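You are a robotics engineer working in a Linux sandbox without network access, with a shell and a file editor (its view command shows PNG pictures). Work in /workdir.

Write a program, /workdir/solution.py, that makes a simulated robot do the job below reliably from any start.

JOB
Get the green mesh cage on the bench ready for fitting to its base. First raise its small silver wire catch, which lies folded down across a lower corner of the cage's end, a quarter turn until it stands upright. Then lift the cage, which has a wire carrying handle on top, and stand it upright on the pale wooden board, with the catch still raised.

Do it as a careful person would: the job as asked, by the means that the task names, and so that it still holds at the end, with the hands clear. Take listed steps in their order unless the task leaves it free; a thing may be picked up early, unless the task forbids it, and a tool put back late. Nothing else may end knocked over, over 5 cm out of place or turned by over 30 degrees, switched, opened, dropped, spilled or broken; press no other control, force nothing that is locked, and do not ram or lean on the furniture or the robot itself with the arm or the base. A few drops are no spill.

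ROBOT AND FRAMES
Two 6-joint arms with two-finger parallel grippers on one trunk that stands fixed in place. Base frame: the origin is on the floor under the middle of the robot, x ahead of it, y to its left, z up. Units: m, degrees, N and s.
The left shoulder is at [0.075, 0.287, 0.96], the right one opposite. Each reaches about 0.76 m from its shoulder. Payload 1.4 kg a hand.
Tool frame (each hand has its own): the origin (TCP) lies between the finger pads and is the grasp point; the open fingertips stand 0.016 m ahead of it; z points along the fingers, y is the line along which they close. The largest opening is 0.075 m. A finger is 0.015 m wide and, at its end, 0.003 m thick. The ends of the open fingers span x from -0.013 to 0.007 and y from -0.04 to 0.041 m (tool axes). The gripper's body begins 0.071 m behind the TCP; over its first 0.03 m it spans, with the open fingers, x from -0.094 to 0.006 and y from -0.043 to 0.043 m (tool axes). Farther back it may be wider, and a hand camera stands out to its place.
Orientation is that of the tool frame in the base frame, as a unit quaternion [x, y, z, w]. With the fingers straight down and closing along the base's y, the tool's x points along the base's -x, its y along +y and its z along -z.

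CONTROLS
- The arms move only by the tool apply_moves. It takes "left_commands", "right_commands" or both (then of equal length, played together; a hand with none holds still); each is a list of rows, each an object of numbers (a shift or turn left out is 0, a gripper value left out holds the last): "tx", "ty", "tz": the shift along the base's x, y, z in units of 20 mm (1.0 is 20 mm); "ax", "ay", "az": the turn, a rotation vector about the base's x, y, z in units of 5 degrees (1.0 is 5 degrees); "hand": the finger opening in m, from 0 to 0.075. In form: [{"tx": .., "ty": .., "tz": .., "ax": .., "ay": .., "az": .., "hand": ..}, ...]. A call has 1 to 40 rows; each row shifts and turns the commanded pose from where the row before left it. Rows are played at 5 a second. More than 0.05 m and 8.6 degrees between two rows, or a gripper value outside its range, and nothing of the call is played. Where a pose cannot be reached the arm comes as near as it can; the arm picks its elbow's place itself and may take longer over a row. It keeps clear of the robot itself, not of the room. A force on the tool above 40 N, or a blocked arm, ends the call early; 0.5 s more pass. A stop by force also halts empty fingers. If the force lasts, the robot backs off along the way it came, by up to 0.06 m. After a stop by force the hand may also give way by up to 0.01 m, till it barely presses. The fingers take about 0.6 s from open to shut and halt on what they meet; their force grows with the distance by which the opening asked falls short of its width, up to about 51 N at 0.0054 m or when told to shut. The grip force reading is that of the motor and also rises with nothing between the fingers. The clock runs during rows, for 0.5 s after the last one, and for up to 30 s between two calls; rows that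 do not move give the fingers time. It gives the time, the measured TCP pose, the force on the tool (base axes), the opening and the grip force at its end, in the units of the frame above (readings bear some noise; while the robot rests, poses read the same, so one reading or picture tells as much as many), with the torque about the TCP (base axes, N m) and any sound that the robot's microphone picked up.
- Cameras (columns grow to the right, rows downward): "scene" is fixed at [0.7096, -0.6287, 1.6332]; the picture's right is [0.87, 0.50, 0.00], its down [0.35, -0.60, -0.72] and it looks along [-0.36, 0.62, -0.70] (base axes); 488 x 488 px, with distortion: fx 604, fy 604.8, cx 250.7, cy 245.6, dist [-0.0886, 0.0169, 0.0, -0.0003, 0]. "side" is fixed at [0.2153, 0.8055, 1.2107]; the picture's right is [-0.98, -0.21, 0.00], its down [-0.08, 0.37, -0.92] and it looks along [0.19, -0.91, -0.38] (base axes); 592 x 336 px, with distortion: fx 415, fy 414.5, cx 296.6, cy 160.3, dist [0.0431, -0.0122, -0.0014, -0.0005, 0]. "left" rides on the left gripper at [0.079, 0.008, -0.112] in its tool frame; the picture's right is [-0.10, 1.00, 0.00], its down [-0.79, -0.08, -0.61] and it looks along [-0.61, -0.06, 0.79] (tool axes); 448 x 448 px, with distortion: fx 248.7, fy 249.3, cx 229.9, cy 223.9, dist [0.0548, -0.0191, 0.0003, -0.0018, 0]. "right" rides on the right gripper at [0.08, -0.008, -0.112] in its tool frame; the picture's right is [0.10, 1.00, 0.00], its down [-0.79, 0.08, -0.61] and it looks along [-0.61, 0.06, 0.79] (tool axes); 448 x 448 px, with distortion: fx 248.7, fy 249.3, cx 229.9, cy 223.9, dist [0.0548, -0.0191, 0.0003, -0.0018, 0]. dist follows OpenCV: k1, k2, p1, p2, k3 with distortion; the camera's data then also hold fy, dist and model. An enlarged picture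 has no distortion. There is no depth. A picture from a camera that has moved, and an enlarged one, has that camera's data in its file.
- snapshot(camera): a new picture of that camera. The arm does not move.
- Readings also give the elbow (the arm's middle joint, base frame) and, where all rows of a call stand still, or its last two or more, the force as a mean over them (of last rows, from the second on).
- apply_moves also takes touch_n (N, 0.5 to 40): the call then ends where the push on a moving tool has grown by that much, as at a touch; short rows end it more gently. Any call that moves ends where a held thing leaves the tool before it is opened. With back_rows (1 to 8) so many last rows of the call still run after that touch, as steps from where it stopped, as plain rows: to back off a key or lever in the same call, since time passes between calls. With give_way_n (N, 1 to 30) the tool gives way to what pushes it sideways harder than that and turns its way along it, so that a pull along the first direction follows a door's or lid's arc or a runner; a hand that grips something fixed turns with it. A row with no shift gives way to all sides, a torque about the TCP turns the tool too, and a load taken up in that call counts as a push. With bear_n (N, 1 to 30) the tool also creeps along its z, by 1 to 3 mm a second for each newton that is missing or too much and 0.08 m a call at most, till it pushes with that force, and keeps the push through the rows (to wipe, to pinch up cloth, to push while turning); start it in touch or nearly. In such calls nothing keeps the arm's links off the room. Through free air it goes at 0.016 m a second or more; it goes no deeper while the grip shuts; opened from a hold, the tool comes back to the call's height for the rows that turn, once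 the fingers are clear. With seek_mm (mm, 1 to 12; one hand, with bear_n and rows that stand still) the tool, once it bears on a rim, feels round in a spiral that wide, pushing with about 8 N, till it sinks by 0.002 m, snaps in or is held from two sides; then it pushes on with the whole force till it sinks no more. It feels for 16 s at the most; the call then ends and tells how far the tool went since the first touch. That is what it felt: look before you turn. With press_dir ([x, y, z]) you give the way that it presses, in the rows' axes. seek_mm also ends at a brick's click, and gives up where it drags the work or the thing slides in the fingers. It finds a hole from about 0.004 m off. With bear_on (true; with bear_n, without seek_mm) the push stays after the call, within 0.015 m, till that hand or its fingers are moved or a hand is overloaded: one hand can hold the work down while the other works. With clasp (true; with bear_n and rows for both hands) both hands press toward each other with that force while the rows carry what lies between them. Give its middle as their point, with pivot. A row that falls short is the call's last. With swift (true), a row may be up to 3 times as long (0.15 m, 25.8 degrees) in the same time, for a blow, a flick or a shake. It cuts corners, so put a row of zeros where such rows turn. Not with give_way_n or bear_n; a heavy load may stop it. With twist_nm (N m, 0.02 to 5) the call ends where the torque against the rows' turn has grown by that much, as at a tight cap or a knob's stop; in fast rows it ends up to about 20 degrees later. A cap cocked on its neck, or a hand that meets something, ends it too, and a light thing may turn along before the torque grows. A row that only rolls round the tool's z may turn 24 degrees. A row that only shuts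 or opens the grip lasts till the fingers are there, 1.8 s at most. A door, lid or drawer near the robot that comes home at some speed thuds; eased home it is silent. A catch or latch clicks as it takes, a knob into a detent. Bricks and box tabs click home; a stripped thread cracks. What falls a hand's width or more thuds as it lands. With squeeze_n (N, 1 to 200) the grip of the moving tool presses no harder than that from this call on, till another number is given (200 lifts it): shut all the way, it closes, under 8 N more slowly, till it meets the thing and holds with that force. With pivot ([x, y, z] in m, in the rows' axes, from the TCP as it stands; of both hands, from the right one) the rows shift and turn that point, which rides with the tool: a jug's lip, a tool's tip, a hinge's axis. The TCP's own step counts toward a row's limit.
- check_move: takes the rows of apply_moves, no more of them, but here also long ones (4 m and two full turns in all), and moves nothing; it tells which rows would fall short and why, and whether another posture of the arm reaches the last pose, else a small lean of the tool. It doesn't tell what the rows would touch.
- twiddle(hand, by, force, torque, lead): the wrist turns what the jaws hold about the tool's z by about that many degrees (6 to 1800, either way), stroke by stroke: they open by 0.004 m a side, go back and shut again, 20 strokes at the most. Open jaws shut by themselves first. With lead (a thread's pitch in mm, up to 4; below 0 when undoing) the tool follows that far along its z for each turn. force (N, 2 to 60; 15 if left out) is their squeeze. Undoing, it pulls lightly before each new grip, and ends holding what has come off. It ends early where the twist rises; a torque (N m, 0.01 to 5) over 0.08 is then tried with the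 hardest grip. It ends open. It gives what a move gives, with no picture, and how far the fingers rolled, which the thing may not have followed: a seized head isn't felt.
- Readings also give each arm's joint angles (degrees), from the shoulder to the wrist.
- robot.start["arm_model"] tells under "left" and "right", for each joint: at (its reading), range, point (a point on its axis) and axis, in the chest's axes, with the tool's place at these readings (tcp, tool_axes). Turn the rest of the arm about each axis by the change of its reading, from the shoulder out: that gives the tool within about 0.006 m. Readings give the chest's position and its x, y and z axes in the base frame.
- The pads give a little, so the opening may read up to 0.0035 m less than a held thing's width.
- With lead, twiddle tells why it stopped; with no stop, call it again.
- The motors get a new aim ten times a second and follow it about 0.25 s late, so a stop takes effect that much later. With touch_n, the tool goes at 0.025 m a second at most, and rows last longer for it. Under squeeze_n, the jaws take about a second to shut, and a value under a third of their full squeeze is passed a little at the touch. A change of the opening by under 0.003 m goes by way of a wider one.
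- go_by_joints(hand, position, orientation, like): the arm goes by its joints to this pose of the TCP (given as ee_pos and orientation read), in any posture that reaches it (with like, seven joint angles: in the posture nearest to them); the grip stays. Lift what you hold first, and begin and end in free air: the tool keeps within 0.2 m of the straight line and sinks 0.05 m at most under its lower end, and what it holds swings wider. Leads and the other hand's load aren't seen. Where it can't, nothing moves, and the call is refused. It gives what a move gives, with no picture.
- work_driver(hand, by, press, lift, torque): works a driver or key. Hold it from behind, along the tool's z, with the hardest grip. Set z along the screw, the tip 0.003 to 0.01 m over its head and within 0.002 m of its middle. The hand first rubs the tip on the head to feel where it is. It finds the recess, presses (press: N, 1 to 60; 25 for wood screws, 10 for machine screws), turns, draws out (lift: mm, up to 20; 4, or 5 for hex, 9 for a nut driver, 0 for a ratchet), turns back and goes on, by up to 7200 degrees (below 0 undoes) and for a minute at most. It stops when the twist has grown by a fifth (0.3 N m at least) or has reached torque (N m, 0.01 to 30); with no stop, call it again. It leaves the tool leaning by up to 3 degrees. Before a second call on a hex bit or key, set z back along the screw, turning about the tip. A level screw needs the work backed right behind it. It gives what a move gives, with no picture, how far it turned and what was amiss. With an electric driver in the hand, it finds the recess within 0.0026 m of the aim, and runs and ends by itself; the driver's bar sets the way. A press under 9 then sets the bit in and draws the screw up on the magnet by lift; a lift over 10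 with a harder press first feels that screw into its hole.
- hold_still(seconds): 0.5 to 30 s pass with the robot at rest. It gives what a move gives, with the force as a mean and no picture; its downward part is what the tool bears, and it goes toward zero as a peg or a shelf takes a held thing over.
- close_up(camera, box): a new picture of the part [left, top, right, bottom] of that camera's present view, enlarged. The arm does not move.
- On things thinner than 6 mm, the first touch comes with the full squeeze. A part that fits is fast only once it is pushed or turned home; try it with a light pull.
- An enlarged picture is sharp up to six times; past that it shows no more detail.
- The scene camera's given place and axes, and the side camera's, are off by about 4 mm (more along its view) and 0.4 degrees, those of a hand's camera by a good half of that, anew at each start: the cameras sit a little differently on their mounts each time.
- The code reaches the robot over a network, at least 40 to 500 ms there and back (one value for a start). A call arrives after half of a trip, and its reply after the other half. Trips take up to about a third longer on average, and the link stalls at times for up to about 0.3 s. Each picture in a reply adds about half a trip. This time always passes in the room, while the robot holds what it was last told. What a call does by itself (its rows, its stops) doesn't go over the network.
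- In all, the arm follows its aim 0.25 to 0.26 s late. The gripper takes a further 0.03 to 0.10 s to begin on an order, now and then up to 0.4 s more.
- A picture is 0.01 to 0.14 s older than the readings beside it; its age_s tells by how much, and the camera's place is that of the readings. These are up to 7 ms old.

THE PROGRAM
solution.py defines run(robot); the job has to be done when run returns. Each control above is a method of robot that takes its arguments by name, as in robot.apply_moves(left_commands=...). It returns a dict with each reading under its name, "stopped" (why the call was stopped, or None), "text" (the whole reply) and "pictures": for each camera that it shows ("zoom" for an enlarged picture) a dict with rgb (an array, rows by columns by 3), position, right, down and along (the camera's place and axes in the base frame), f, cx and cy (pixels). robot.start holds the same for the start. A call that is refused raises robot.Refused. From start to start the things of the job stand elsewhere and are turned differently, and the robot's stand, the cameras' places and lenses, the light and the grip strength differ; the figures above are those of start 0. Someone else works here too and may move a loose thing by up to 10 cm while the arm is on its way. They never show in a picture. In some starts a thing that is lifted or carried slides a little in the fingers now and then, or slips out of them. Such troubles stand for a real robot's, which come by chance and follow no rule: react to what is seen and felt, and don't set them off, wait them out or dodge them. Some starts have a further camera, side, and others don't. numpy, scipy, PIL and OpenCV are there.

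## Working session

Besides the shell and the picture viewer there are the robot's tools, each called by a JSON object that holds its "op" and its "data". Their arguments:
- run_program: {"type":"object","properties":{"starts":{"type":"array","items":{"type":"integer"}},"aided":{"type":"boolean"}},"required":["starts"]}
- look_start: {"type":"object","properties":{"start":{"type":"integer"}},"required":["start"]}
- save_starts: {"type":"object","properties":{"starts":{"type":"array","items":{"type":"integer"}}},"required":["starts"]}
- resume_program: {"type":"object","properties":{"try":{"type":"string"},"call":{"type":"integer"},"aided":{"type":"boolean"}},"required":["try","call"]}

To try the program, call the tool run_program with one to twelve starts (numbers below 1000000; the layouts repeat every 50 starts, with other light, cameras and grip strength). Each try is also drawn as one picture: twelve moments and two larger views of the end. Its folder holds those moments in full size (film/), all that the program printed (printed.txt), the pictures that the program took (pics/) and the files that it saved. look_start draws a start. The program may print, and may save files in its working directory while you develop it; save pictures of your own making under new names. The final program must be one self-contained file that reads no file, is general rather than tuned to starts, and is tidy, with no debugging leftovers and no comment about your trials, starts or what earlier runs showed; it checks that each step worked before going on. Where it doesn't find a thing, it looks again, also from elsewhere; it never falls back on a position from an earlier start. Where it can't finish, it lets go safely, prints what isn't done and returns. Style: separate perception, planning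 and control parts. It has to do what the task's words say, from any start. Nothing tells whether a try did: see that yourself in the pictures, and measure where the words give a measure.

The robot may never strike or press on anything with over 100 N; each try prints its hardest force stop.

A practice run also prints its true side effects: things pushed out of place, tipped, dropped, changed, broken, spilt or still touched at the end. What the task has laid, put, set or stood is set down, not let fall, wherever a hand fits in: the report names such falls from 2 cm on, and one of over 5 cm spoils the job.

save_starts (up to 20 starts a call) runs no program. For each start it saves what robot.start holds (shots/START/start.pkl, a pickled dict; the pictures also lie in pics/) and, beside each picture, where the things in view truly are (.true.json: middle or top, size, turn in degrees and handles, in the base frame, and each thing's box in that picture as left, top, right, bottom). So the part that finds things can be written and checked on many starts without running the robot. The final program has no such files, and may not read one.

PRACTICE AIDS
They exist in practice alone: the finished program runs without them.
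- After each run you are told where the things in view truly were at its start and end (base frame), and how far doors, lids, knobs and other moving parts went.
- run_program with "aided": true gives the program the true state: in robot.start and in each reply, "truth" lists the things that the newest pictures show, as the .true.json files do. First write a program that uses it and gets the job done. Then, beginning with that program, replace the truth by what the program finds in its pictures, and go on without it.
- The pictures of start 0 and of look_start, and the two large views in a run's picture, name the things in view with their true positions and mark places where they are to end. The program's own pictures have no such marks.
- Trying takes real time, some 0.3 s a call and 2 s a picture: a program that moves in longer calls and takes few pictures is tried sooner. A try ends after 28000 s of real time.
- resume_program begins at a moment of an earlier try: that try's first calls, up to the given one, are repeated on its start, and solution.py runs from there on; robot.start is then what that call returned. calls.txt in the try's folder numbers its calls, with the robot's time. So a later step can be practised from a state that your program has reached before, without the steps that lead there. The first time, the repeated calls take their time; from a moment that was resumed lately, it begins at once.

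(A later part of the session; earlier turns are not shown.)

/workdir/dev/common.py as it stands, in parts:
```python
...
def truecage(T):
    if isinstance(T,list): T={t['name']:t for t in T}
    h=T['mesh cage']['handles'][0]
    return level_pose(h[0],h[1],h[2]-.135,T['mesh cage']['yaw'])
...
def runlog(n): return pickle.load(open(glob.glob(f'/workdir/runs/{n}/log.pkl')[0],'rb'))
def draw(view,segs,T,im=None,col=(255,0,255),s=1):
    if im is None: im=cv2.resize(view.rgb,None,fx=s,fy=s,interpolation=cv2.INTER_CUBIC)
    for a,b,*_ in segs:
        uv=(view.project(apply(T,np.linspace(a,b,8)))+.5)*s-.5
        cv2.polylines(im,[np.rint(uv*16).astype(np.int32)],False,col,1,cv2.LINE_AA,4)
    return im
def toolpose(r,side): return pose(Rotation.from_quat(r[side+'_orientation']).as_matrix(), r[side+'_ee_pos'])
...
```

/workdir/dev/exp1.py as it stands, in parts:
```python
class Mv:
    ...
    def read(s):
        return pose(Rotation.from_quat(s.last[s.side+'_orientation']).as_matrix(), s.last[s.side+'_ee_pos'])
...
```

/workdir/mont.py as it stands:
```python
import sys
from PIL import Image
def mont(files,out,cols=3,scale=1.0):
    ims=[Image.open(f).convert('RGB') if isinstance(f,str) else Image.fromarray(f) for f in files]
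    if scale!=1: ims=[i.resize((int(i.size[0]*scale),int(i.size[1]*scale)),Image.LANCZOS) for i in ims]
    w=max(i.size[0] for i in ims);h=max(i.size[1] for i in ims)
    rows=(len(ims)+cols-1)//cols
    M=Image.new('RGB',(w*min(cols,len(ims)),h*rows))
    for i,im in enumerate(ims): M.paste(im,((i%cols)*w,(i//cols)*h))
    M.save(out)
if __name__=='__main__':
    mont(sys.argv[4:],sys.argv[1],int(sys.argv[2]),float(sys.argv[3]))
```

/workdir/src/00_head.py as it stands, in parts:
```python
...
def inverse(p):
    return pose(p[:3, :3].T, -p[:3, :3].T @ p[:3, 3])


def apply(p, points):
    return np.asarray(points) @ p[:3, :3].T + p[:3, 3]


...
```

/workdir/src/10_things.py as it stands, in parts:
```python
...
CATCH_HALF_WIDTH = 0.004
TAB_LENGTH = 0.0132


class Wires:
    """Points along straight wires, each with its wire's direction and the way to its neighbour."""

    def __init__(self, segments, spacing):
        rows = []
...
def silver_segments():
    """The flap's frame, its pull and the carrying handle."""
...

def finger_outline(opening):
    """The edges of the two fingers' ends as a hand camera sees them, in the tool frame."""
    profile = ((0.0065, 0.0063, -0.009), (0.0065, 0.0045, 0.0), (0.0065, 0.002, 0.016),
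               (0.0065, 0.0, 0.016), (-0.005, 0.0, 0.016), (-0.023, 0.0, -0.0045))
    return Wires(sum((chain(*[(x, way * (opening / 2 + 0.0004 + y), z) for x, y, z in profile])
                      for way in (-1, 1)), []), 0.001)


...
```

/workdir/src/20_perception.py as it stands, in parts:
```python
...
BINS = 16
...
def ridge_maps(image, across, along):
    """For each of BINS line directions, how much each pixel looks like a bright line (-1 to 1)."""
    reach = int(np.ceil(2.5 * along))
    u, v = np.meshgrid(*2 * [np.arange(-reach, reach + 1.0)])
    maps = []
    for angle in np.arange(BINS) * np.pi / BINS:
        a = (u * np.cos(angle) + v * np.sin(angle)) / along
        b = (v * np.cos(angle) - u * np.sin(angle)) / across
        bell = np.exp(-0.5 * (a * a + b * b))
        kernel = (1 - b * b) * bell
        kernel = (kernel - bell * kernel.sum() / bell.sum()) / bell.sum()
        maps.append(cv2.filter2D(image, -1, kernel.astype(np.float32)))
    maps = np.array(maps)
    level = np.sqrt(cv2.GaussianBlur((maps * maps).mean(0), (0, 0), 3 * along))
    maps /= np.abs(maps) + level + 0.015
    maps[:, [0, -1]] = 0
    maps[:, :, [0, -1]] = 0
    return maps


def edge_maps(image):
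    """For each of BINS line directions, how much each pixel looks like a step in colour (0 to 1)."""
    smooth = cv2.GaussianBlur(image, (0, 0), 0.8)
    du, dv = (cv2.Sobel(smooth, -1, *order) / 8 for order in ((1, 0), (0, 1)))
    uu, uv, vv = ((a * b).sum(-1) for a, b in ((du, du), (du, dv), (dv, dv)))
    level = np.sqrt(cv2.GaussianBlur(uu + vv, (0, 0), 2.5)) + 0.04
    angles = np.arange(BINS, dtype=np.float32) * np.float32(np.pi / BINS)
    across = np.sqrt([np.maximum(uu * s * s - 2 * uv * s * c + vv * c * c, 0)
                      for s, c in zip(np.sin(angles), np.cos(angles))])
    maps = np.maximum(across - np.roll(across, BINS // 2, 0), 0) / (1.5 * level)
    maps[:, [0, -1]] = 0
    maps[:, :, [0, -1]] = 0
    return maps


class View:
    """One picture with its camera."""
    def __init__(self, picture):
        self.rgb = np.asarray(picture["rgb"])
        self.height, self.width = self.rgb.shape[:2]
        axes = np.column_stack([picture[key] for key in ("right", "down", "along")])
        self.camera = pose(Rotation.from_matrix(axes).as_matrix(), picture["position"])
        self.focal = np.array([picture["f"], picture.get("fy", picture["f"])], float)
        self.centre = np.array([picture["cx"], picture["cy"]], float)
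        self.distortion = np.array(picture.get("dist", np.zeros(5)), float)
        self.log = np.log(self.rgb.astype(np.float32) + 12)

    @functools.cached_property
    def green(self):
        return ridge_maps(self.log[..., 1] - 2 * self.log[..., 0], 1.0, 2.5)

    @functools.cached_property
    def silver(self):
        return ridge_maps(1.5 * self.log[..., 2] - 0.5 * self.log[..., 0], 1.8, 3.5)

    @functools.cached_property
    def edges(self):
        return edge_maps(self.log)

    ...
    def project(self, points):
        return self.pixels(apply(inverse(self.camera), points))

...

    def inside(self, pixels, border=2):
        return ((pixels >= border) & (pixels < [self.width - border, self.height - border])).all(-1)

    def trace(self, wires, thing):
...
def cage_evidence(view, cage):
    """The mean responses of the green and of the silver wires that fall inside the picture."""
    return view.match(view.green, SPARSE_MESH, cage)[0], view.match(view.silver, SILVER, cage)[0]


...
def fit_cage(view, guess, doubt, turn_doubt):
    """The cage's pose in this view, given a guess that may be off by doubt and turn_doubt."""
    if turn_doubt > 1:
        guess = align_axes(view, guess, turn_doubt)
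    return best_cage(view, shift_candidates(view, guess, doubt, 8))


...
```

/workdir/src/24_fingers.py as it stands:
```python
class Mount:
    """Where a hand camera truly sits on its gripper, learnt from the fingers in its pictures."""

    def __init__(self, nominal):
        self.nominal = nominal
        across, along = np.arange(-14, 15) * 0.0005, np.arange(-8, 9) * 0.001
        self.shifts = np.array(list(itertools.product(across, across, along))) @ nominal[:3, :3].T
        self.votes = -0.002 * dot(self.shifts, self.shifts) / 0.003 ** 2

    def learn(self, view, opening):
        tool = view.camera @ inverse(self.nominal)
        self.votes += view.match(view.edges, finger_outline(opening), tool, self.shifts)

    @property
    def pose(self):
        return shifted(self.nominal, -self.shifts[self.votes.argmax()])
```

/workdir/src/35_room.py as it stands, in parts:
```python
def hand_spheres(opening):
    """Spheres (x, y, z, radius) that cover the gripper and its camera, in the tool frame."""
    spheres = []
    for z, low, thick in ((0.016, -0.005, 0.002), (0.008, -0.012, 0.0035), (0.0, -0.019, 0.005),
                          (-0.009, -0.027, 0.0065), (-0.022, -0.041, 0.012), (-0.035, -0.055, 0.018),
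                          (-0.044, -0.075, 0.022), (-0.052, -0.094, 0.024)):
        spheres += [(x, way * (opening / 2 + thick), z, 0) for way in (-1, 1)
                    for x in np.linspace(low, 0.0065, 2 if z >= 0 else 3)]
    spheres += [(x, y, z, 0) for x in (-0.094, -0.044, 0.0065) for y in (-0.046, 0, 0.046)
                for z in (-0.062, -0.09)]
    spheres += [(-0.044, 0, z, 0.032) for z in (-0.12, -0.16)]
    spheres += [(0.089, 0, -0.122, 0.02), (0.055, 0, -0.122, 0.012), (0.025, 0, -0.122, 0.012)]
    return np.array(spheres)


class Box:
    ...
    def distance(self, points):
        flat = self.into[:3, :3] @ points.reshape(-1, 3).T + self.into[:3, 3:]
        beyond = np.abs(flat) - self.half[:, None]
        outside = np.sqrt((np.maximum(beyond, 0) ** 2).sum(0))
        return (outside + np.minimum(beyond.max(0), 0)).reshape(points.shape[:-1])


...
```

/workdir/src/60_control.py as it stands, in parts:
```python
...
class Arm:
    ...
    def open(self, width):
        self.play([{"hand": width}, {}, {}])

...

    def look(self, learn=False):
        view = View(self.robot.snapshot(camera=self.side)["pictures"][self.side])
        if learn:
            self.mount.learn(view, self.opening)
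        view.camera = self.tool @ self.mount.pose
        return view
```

View /workdir/pics/a.png

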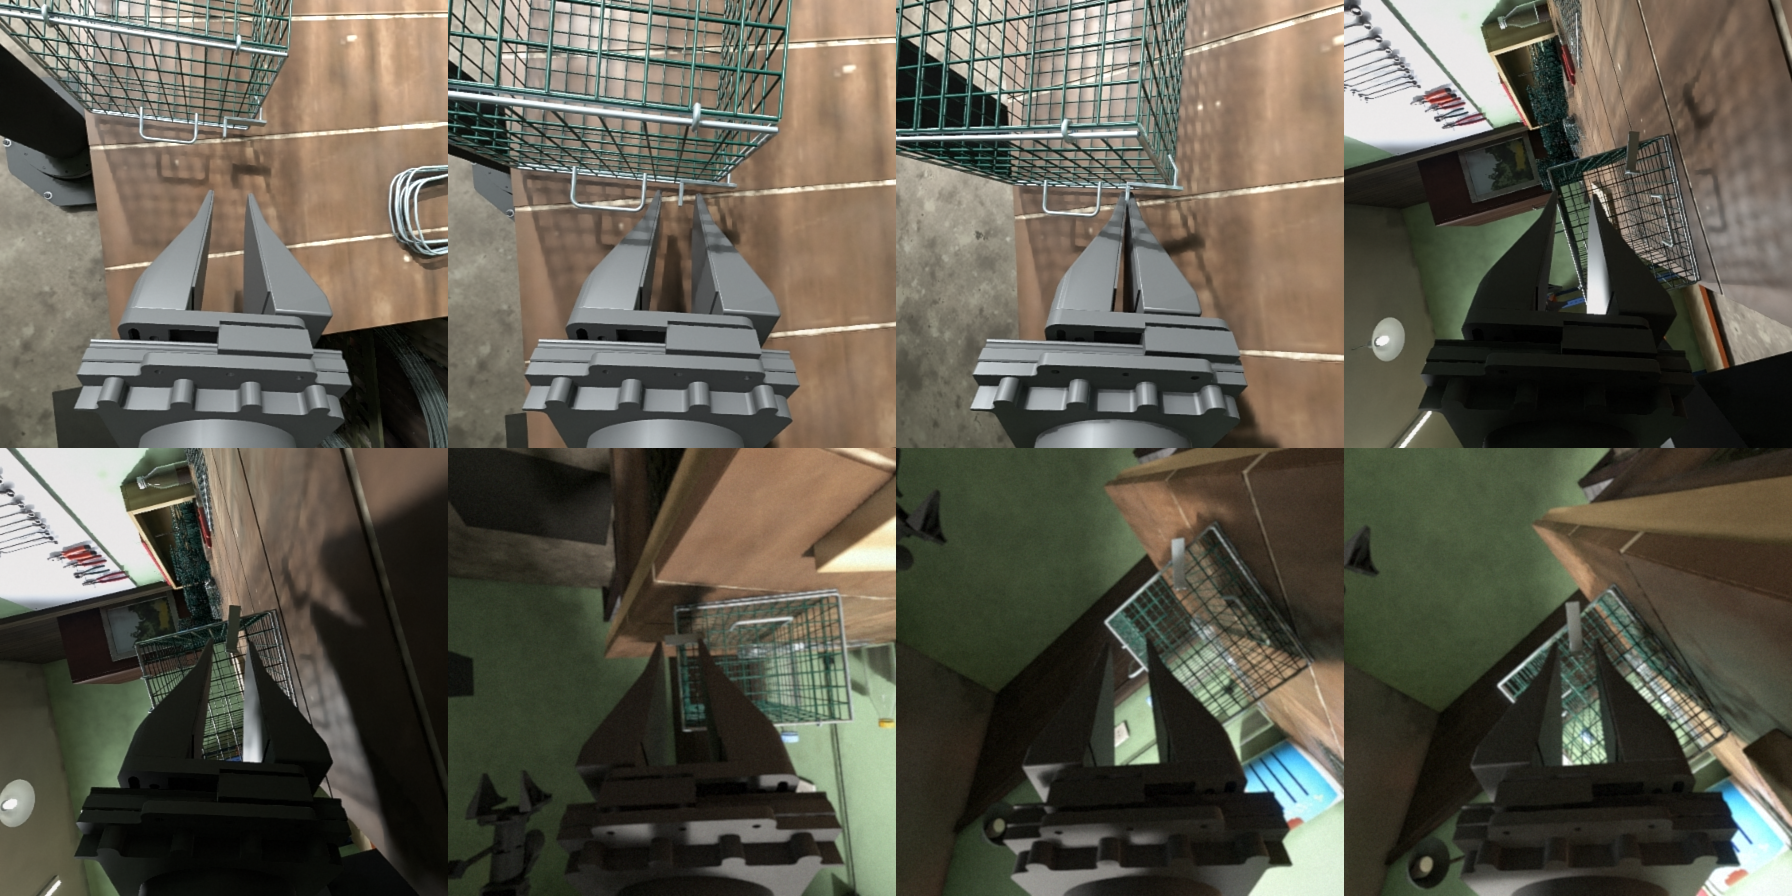

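```bash
cd /workdir; python3 - <<'E'
p=open('src/20_perception.py').read()
p=p.replace('''        self.log = np.log(self.rgb.astype(np.float32) + 12)
''','''        self.log = np.log(self.rgb.astype(np.float32) + 12)
        self.clear = np.pad(np.ones((self.height - 4, self.width - 4), np.uint8), 2)

    def hide(self, points):
        """Leave out the part of the picture that a convex body with these corners covers."""
        hull = cv2.convexHull(np.rint(self.project(points)).astype(np.int32))
        cv2.fillConvexPoly(self.clear, hull, 0)
        cv2.polylines(self.clear, [hull], True, 0, 4)
''')
p=p.replace("1.0, 2.5)\n","1.0, 2.5) * self.clear\n").replace("1.8, 3.5)\n","1.8, 3.5) * self.clear\n").replace("return edge_maps(self.log)","return edge_maps(self.log) * self.clear")
p=p.replace('''    maps /= np.abs(maps) + level + 0.015
    maps[:, [0, -1]] = 0
    maps[:, :, [0, -1]] = 0
    return maps
''','''    return maps / (np.abs(maps) + level + 0.015)
''').replace('''    maps = np.maximum(across - np.roll(across, BINS // 2, 0), 0) / (1.5 * level)
    maps[:, [0, -1]] = 0
    maps[:, :, [0, -1]] = 0
    return maps
''','''    return np.maximum(across - np.roll(across, BINS // 2, 0), 0) / (1.5 * level)
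''')
p=p.replace('''    def inside(self, pixels, border=2):
        return ((pixels >= border) & (pixels < [self.width - border, self.height - border])).all(-1)
''','''    def inside(self, pixels):
        index = np.clip(np.rint(pixels), 0, [self.width - 1, self.height - 1]).astype(int)
        return self.clear[index[..., 1], index[..., 0]] > 0
''')
open('src/20_perception.py','w').write(p)
t=open('src/10_things.py').read()
t=t.replace('''def finger_outline''','''def gripper_parts(opening):
    """The corners of the gripper's convex parts, in the tool frame."""
    parts = [list(itertools.product((-0.094, 0.0065), (-0.046, 0.046), (-0.066, -0.1))),
             list(itertools.product((-0.094, 0.0065), (-0.024 - opening / 2, 0.024 + opening / 2), (-0.052, -0.07))),
             list(itertools.product((-0.075, -0.01), (-0.04, 0.04), (-0.1, -0.16)))]
    for way, pair in itertools.product((-1, 1), zip(FINGER_SECTIONS, FINGER_SECTIONS[1:])):
        parts.append([(x, way * (opening / 2 + y), z) for z, back, thick in pair
                      for x in (back, 0.0065) for y in (0, thick)])
    return parts


def finger_outline''').replace('''TAB_LENGTH = 0.0132
''','''TAB_LENGTH = 0.0132

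# A finger at several depths z of the tool frame: (z, x of its sloping back, thickness).
FINGER_SECTIONS = ((0.016, -0.005, 0.002), (0.008, -0.012, 0.0035), (0.0, -0.019, 0.005),
                   (-0.009, -0.027, 0.0065), (-0.022, -0.041, 0.012), (-0.035, -0.055, 0.018),
                   (-0.044, -0.075, 0.022), (-0.052, -0.094, 0.025))
''')
open('src/10_things.py','w').write(t)
r=open('src/35_room.py').read()
a=r.index("    for z, low, thick"); b=r.index("        spheres += [(x, way")
r=r[:a]+"    for z, back, thick in FINGER_SECTIONS:\n"+r[b:].replace("np.linspace(low, 0.0065","np.linspace(back, 0.0065")
open('src/35_room.py','w').write(r)
c=open('src/60_control.py').read()
a=c.index("    def look(")
c=c[:a]+'''    def look(self, learn=False):
        """A view from the hand camera, placed by the arm's reading, without the gripper."""
        picture = self.robot.snapshot(camera=self.side)["pictures"][self.side]
        if learn:
            self.mount.learn(View(picture), self.opening)
        return self.mount.view(picture, self.tool, self.opening)


'''
open('src/60_control.py','w').write(c)
f=open('src/24_fingers.py').read().rstrip()
f+='''

    def view(self, picture, tool, opening):
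        view = View(picture)
        view.camera = tool @ self.pose
        for part in gripper_parts(opening):
            view.hide(apply(tool, part))
        return view


'''
open('src/24_fingers.py','w').write(f)
E
cat >> dev/common.py <<'E'
def things(r): return {t['name']:t for t in r.get('truth',[])}
def handviews(n):
    """(index, side, picture, tool, opening, mount, truecage, catch) for the hand snapshots of an aided run"""
    L=runlog(n); last=L[0][2]; M={}; out=[]; TC=None; th=0
    for side in ('left','right'):
        v=View(last['pictures'][side]); M[side]=Mount(inverse(toolpose(last,side))@v.camera); M[side].learn(v,last[side+'_opening'])
    for i,(nm,k,r) in enumerate(L):
        if 'right_ee_pos' in r: last=r
        T=things(r)
        if 'mesh cage' in T: TC=truecage(T)
        if 'green cage catch' in T: th=T['green cage catch']['now']
        if nm=='snapshot' and k['camera'] in M:
            s=k['camera']; out.append((i,s,r['pictures'][s],toolpose(last,s),last[s+'_opening'],M[s],TC,th))
    return out
E
cat > dev/t.py <<'E'
exec(open('/workdir/dev/common.py').read())
ims=[]
for n in ('010_start0','010_start1','010_start16'):
    C=None; lt=None; H=handviews(n)[1:]
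    for j,(i,s,p,T,o,m,TC,th) in enumerate(H):
        v=m.view(p,T,o); big=C is None or distance(lt,T)[1]>15; G=TC if C is None else C; t=time.time()
        C=fit_cage(v,G,.03,7) if big else fit_cage(v,G,.01,2); lt=T
        print(n,i,np.round(cage_evidence(v,C),2),apply(inverse(C)@T,[0,0,.0095])*1e3,np.round(distance(C,G),3),round(time.time()-t,1))
        if j in (4,len(H)-1):
            im=draw(v,silver_segments(),C,s=1); im[v.clear==0]//=2; im[v.clear==0,2]+=100; ims.append(im)
mont(ims,'pics/a.png',3)
E
python3 dev/t.py
```

```text
010_start0 9 [0.32 0.28] [  77.14  -174.415   38.406] [0.029 4.718] 1.2
010_start0 11 [0.38 0.13] [  43.127 -150.441   32.659] [0.005 0.745] 0.7
010_start0 13 [0.37 0.04] [  39.906 -137.775   32.083] [0.002 0.327] 0.8
010_start0 15 [ 0.37 -0.02] [  39.619 -132.29    31.567] [0.001 0.177] 0.7
010_start0 17 [ 0.38 -0.06] [  42.368 -131.678   30.744] [0.   0.07] 0.7
010_start0 19 [ 0.36 -0.13] [  41.28  -130.707   30.353] [0.001 0.106] 0.7
010_start0 21 [ 0.35 -0.13] [  50.89  -130.845   51.676] [0.004 2.195] 1.1
010_start0 24 [ 0.34 -0.15] [  50.038 -156.693   46.046] [0.001 0.2  ] 0.5
010_start0 29 [0.38 0.43] [  87.711 -172.114   60.733] [0.014 3.394] 0.9
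010_start0 31 [0.41 0.29] [  55.327 -151.882   52.415] [0.005 0.465] 0.5
010_start0 33 [0.41 0.39] [  49.441 -140.741   53.406] [0.003 0.289] 0.5
010_start0 35 [0.42 0.36] [  51.959 -139.567   50.224] [0.001 0.167] 0.5
010_start0 37 [0.43 0.34] [  53.419 -132.262   51.02 ] [0.001 0.336] 0.5
010_start0 39 [0.43 0.19] [  52.734 -131.829   50.827] [0.    0.393] 0.6
010_start0 41 [0.33 0.17] [  68.441 -132.459   56.338] [0.011 0.868] 1.1
010_start0 44 [0.32 0.2 ] [  69.475 -165.344   43.487] [0.001 1.466] 0.5
010_start1 9 [ 0.52 -0.05] [  42.588 -189.307   78.835] [0.013 3.288] 1.1
010_start1 11 [0.45 0.21] [  39.323 -151.625   32.649] [0.003 0.245] 0.5
010_start1 13 [0.46 0.28] [  40.95  -140.873   31.082] [0.001 0.306] 0.5
010_start1 15 [0.44 0.34] [  39.898 -135.89    30.12 ] [0.    0.129] 0.5
010_start1 17 [0.41 0.31] [  40.747 -134.153   29.324] [0.001 0.347] 0.5
010_start1 19 [0.39 0.06] [  42.104 -133.757   37.981] [0.007 0.731] 1.2
010_start1 22 [0.35 0.31] [  42.713 -154.285   35.719] [0.001 0.199] 0.6
010_start1 27 [0.34 0.22] [  33.408 -181.345   91.517] [0.022 2.106] 1.0
010_start1 29 [0.27 0.17] [  39.525 -153.969   35.738] [0.004 3.283] 0.6
010_start16 9 [0.36 0.56] [  57.747 -175.352   49.936] [0.015 2.138] 1.0
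010_start16 11 [0.37 0.47] [  47.079 -156.098   23.836] [0.003 0.746] 0.6
010_start16 13 [0.34 0.42] [  42.101 -148.55    30.676] [0.    0.173] 0.6
010_start16 15 [0.35 0.3 ] [  36.378 -139.352   32.665] [0.004 0.55 ] 0.5
010_start16 17 [0.37 0.37] [  39.805 -139.171   28.366] [0.001 0.266] 0.6
010_start16 19 [0.39 0.35] [  43.32  -131.623   30.557] [0.001 0.34 ] 0.8
010_start16 21 [0.39 0.4 ] [  41.161 -131.432   30.667] [0.001 0.685] 1.0
010_start16 23 [0.38 0.42] [  45.802 -131.978   46.521] [0.004 1.014] 1.0
010_start16 26 [0.36 0.48] [  50.44  -157.261   33.887] [0.004 0.502] 1.0
010_start16 31 [0.33 0.43] [  40.37  -171.895   97.06 ] [0.008 2.118] 2.0
010_start16 33 [ 0.26 -0.08] [  49.607 -152.433   45.189] [0.002 0.541] 0.8
010_start16 35 [0.26 0.09] [  46.893 -140.76    45.119] [0.    0.337] 0.6
```

View /workdir/pics/a.png

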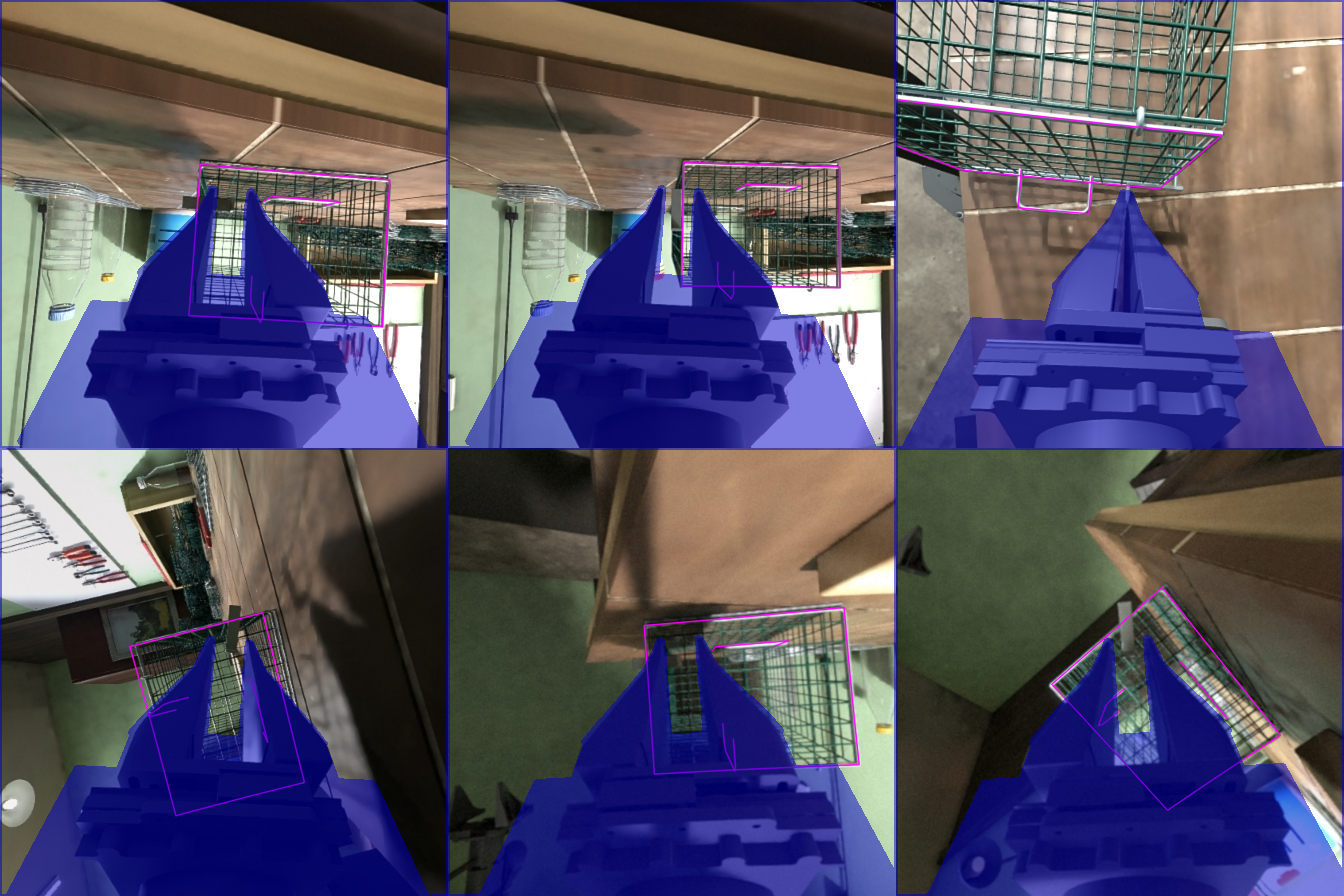

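```bash
cd /workdir; python3 - <<'E'
t=open('src/10_things.py').read()
a=t.index("    parts = [list(itertools"); b=t.index("    for way, pair in")
t=t[:a]+'''    wide = 0.025 + opening / 2
    parts = [list(itertools.product((-0.094, 0.0065), (-wide, wide), (-0.052, -0.07))),
             list(itertools.product((-0.094, -0.004), (-0.049, 0.049), (-0.062, -0.085))),
             list(itertools.product((-0.075, -0.012), (-0.04, 0.04), (-0.085, -0.16)))]
'''+t[b:]
open('src/10_things.py','w').write(t)
E
cat > dev/t.py <<'E'
exec(open('/workdir/dev/common.py').read())
H=handviews('010_start1')
i,s,p,T,o,m,TC,th=H[-2]; v=m.view(p,T,o); C=fit_cage(v,TC,.03,7); ims=[draw(v,silver_segments(),C,s=3)[300:1000,400:1100]]
i,s,p,T,o,m,TC,th=H[-1]; v=m.view(p,T,o)
for d,td in ((.006,0),(.01,0),(.01,2),(.02,4),(.03,7)):
    F=fit_cage(v,C,d,td); print(d,td,np.round(cage_evidence(v,F),3),apply(inverse(F)@T,[0,0,.0095])*1e3,np.round(distance(C,F),3))
    if d==.01: 
        v2=View(p); v2.camera=v.camera; v2.rgb=(255*(v.rgb/255.)**.6).astype(np.uint8)
        ims.append(draw(v2,silver_segments(),F,s=3)[350:1050,300:1000])
mont(ims,'pics/a.png',3)
E
python3 dev/t.py
```

```text
0.006 0 [0.273 0.025] [  41.433 -151.962   42.869] [0.004 0.403]
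0.01 0 [0.273 0.025] [  41.434 -151.971   42.864] [0.004 0.402]
0.01 2 [0.266 0.17 ] [  39.525 -153.978   35.735] [0.004 3.283]
0.02 4 [0.26  0.451] [  39.438 -152.905   38.477] [0.006 3.775]
0.03 7 [0.09  0.076] [  23.84  -156.502   70.522] [0.035 7.748]
```

View /workdir/pics/a.png

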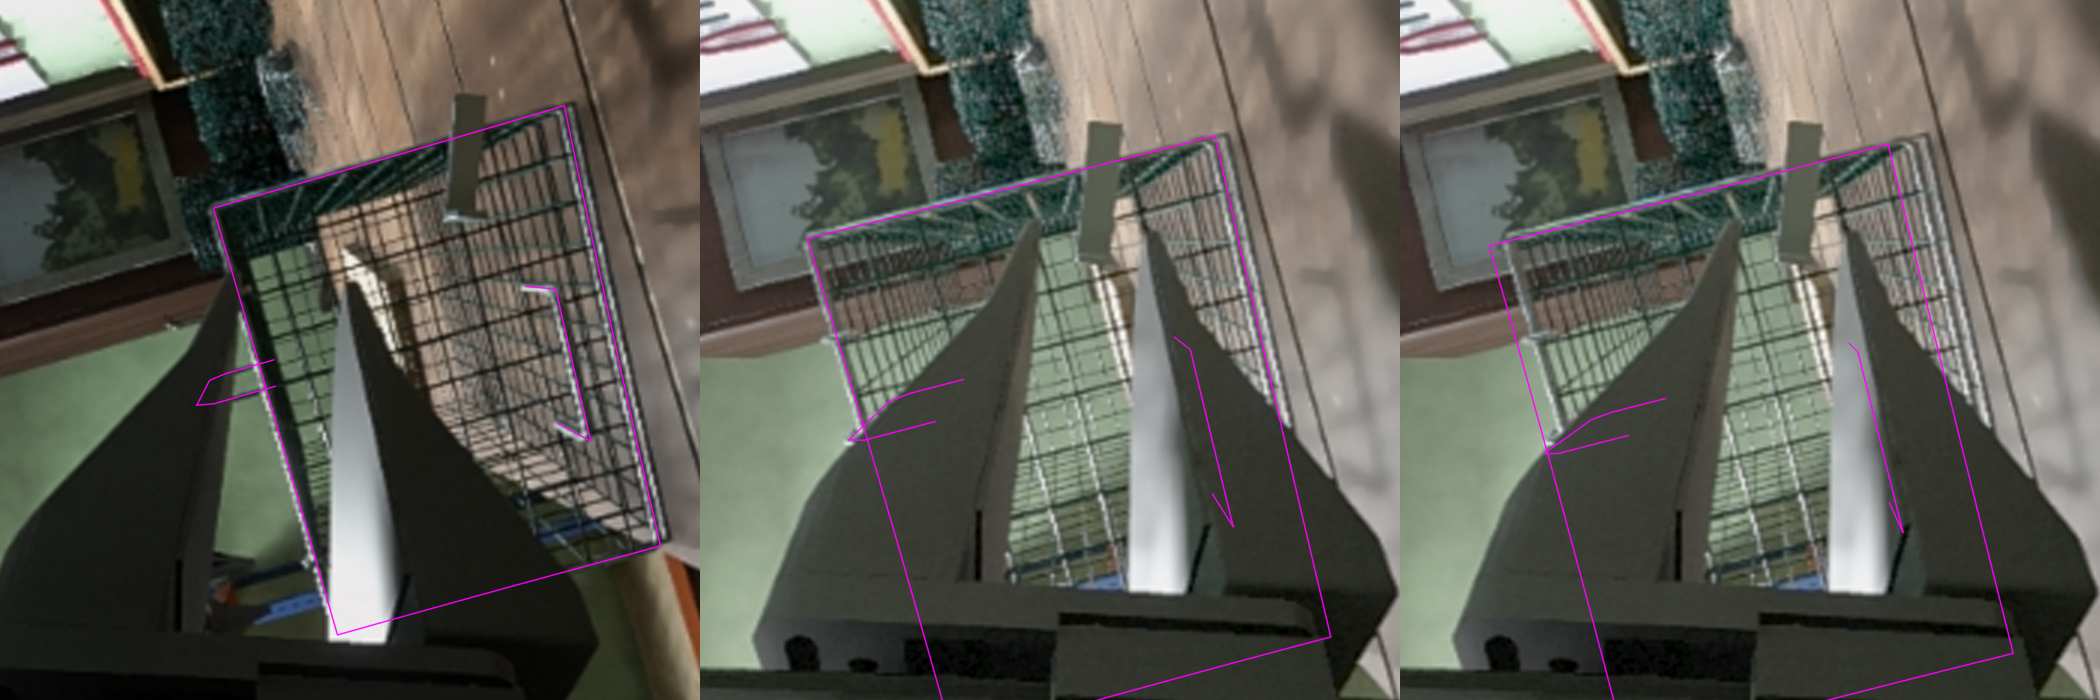

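```bash
cd /workdir
cat > dev/t.py <<'E'
exec(open('/workdir/dev/common.py').read())
ims=[]
for n in ('010_start0','010_start1','010_start16'):
    for nm,k,r in runlog(n):
        if nm=='close_up':
            p=r['pictures']['zoom']; print(n,k,p['rgb'].shape,p['f']); ims.append(cv2.resize(p['rgb'],(400,400),interpolation=cv2.INTER_AREA))
mont(ims,'pics/a.png',4)
E
python3 dev/t.py
```

```text
010_start0 {'camera': 'scene', 'box': [227, 254, 432, 459]} (488, 488, 3) 1411.0
010_start0 {'camera': 'scene', 'box': [207, 321, 289, 403]} (488, 488, 3) 3561.0
010_start0 {'camera': 'right', 'box': [137, 128, 297, 288]} (448, 448, 3) 700.8
010_start0 {'camera': 'scene', 'box': [210, 319, 292, 401]} (488, 488, 3) 3561.0
010_start0 {'camera': 'right', 'box': [166, 126, 326, 286]} (448, 448, 3) 700.5
010_start0 {'camera': 'scene', 'box': [214, 321, 296, 403]} (488, 488, 3) 3561.0
010_start0 {'camera': 'scene', 'box': [234, 255, 440, 461]} (488, 488, 3) 1403.0
010_start0 {'camera': 'scene', 'box': [214, 321, 296, 403]} (488, 488, 3) 3561.0
010_start1 {'camera': 'scene', 'box': [87, 247, 297, 456]} (488, 488, 3) 1179.9
010_start1 {'camera': 'scene', 'box': [78, 355, 160, 437]} (488, 488, 3) 2964.8
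010_start1 {'camera': 'right', 'box': [170, 74, 330, 234]} (448, 448, 3) 700.2
010_start1 {'camera': 'scene', 'box': [78, 355, 160, 437]} (488, 488, 3) 2964.8
010_start16 {'camera': 'scene', 'box': [96, 143, 268, 315]} (488, 488, 3) 1496.6
010_start16 {'camera': 'scene', 'box': [194, 220, 276, 302]} (488, 488, 3) 3164.3
010_start16 {'camera': 'left', 'box': [153, 139, 313, 299]} (448, 448, 3) 700.2
010_start16 {'camera': 'scene', 'box': [194, 218, 276, 300]} (488, 488, 3) 3164.3
```

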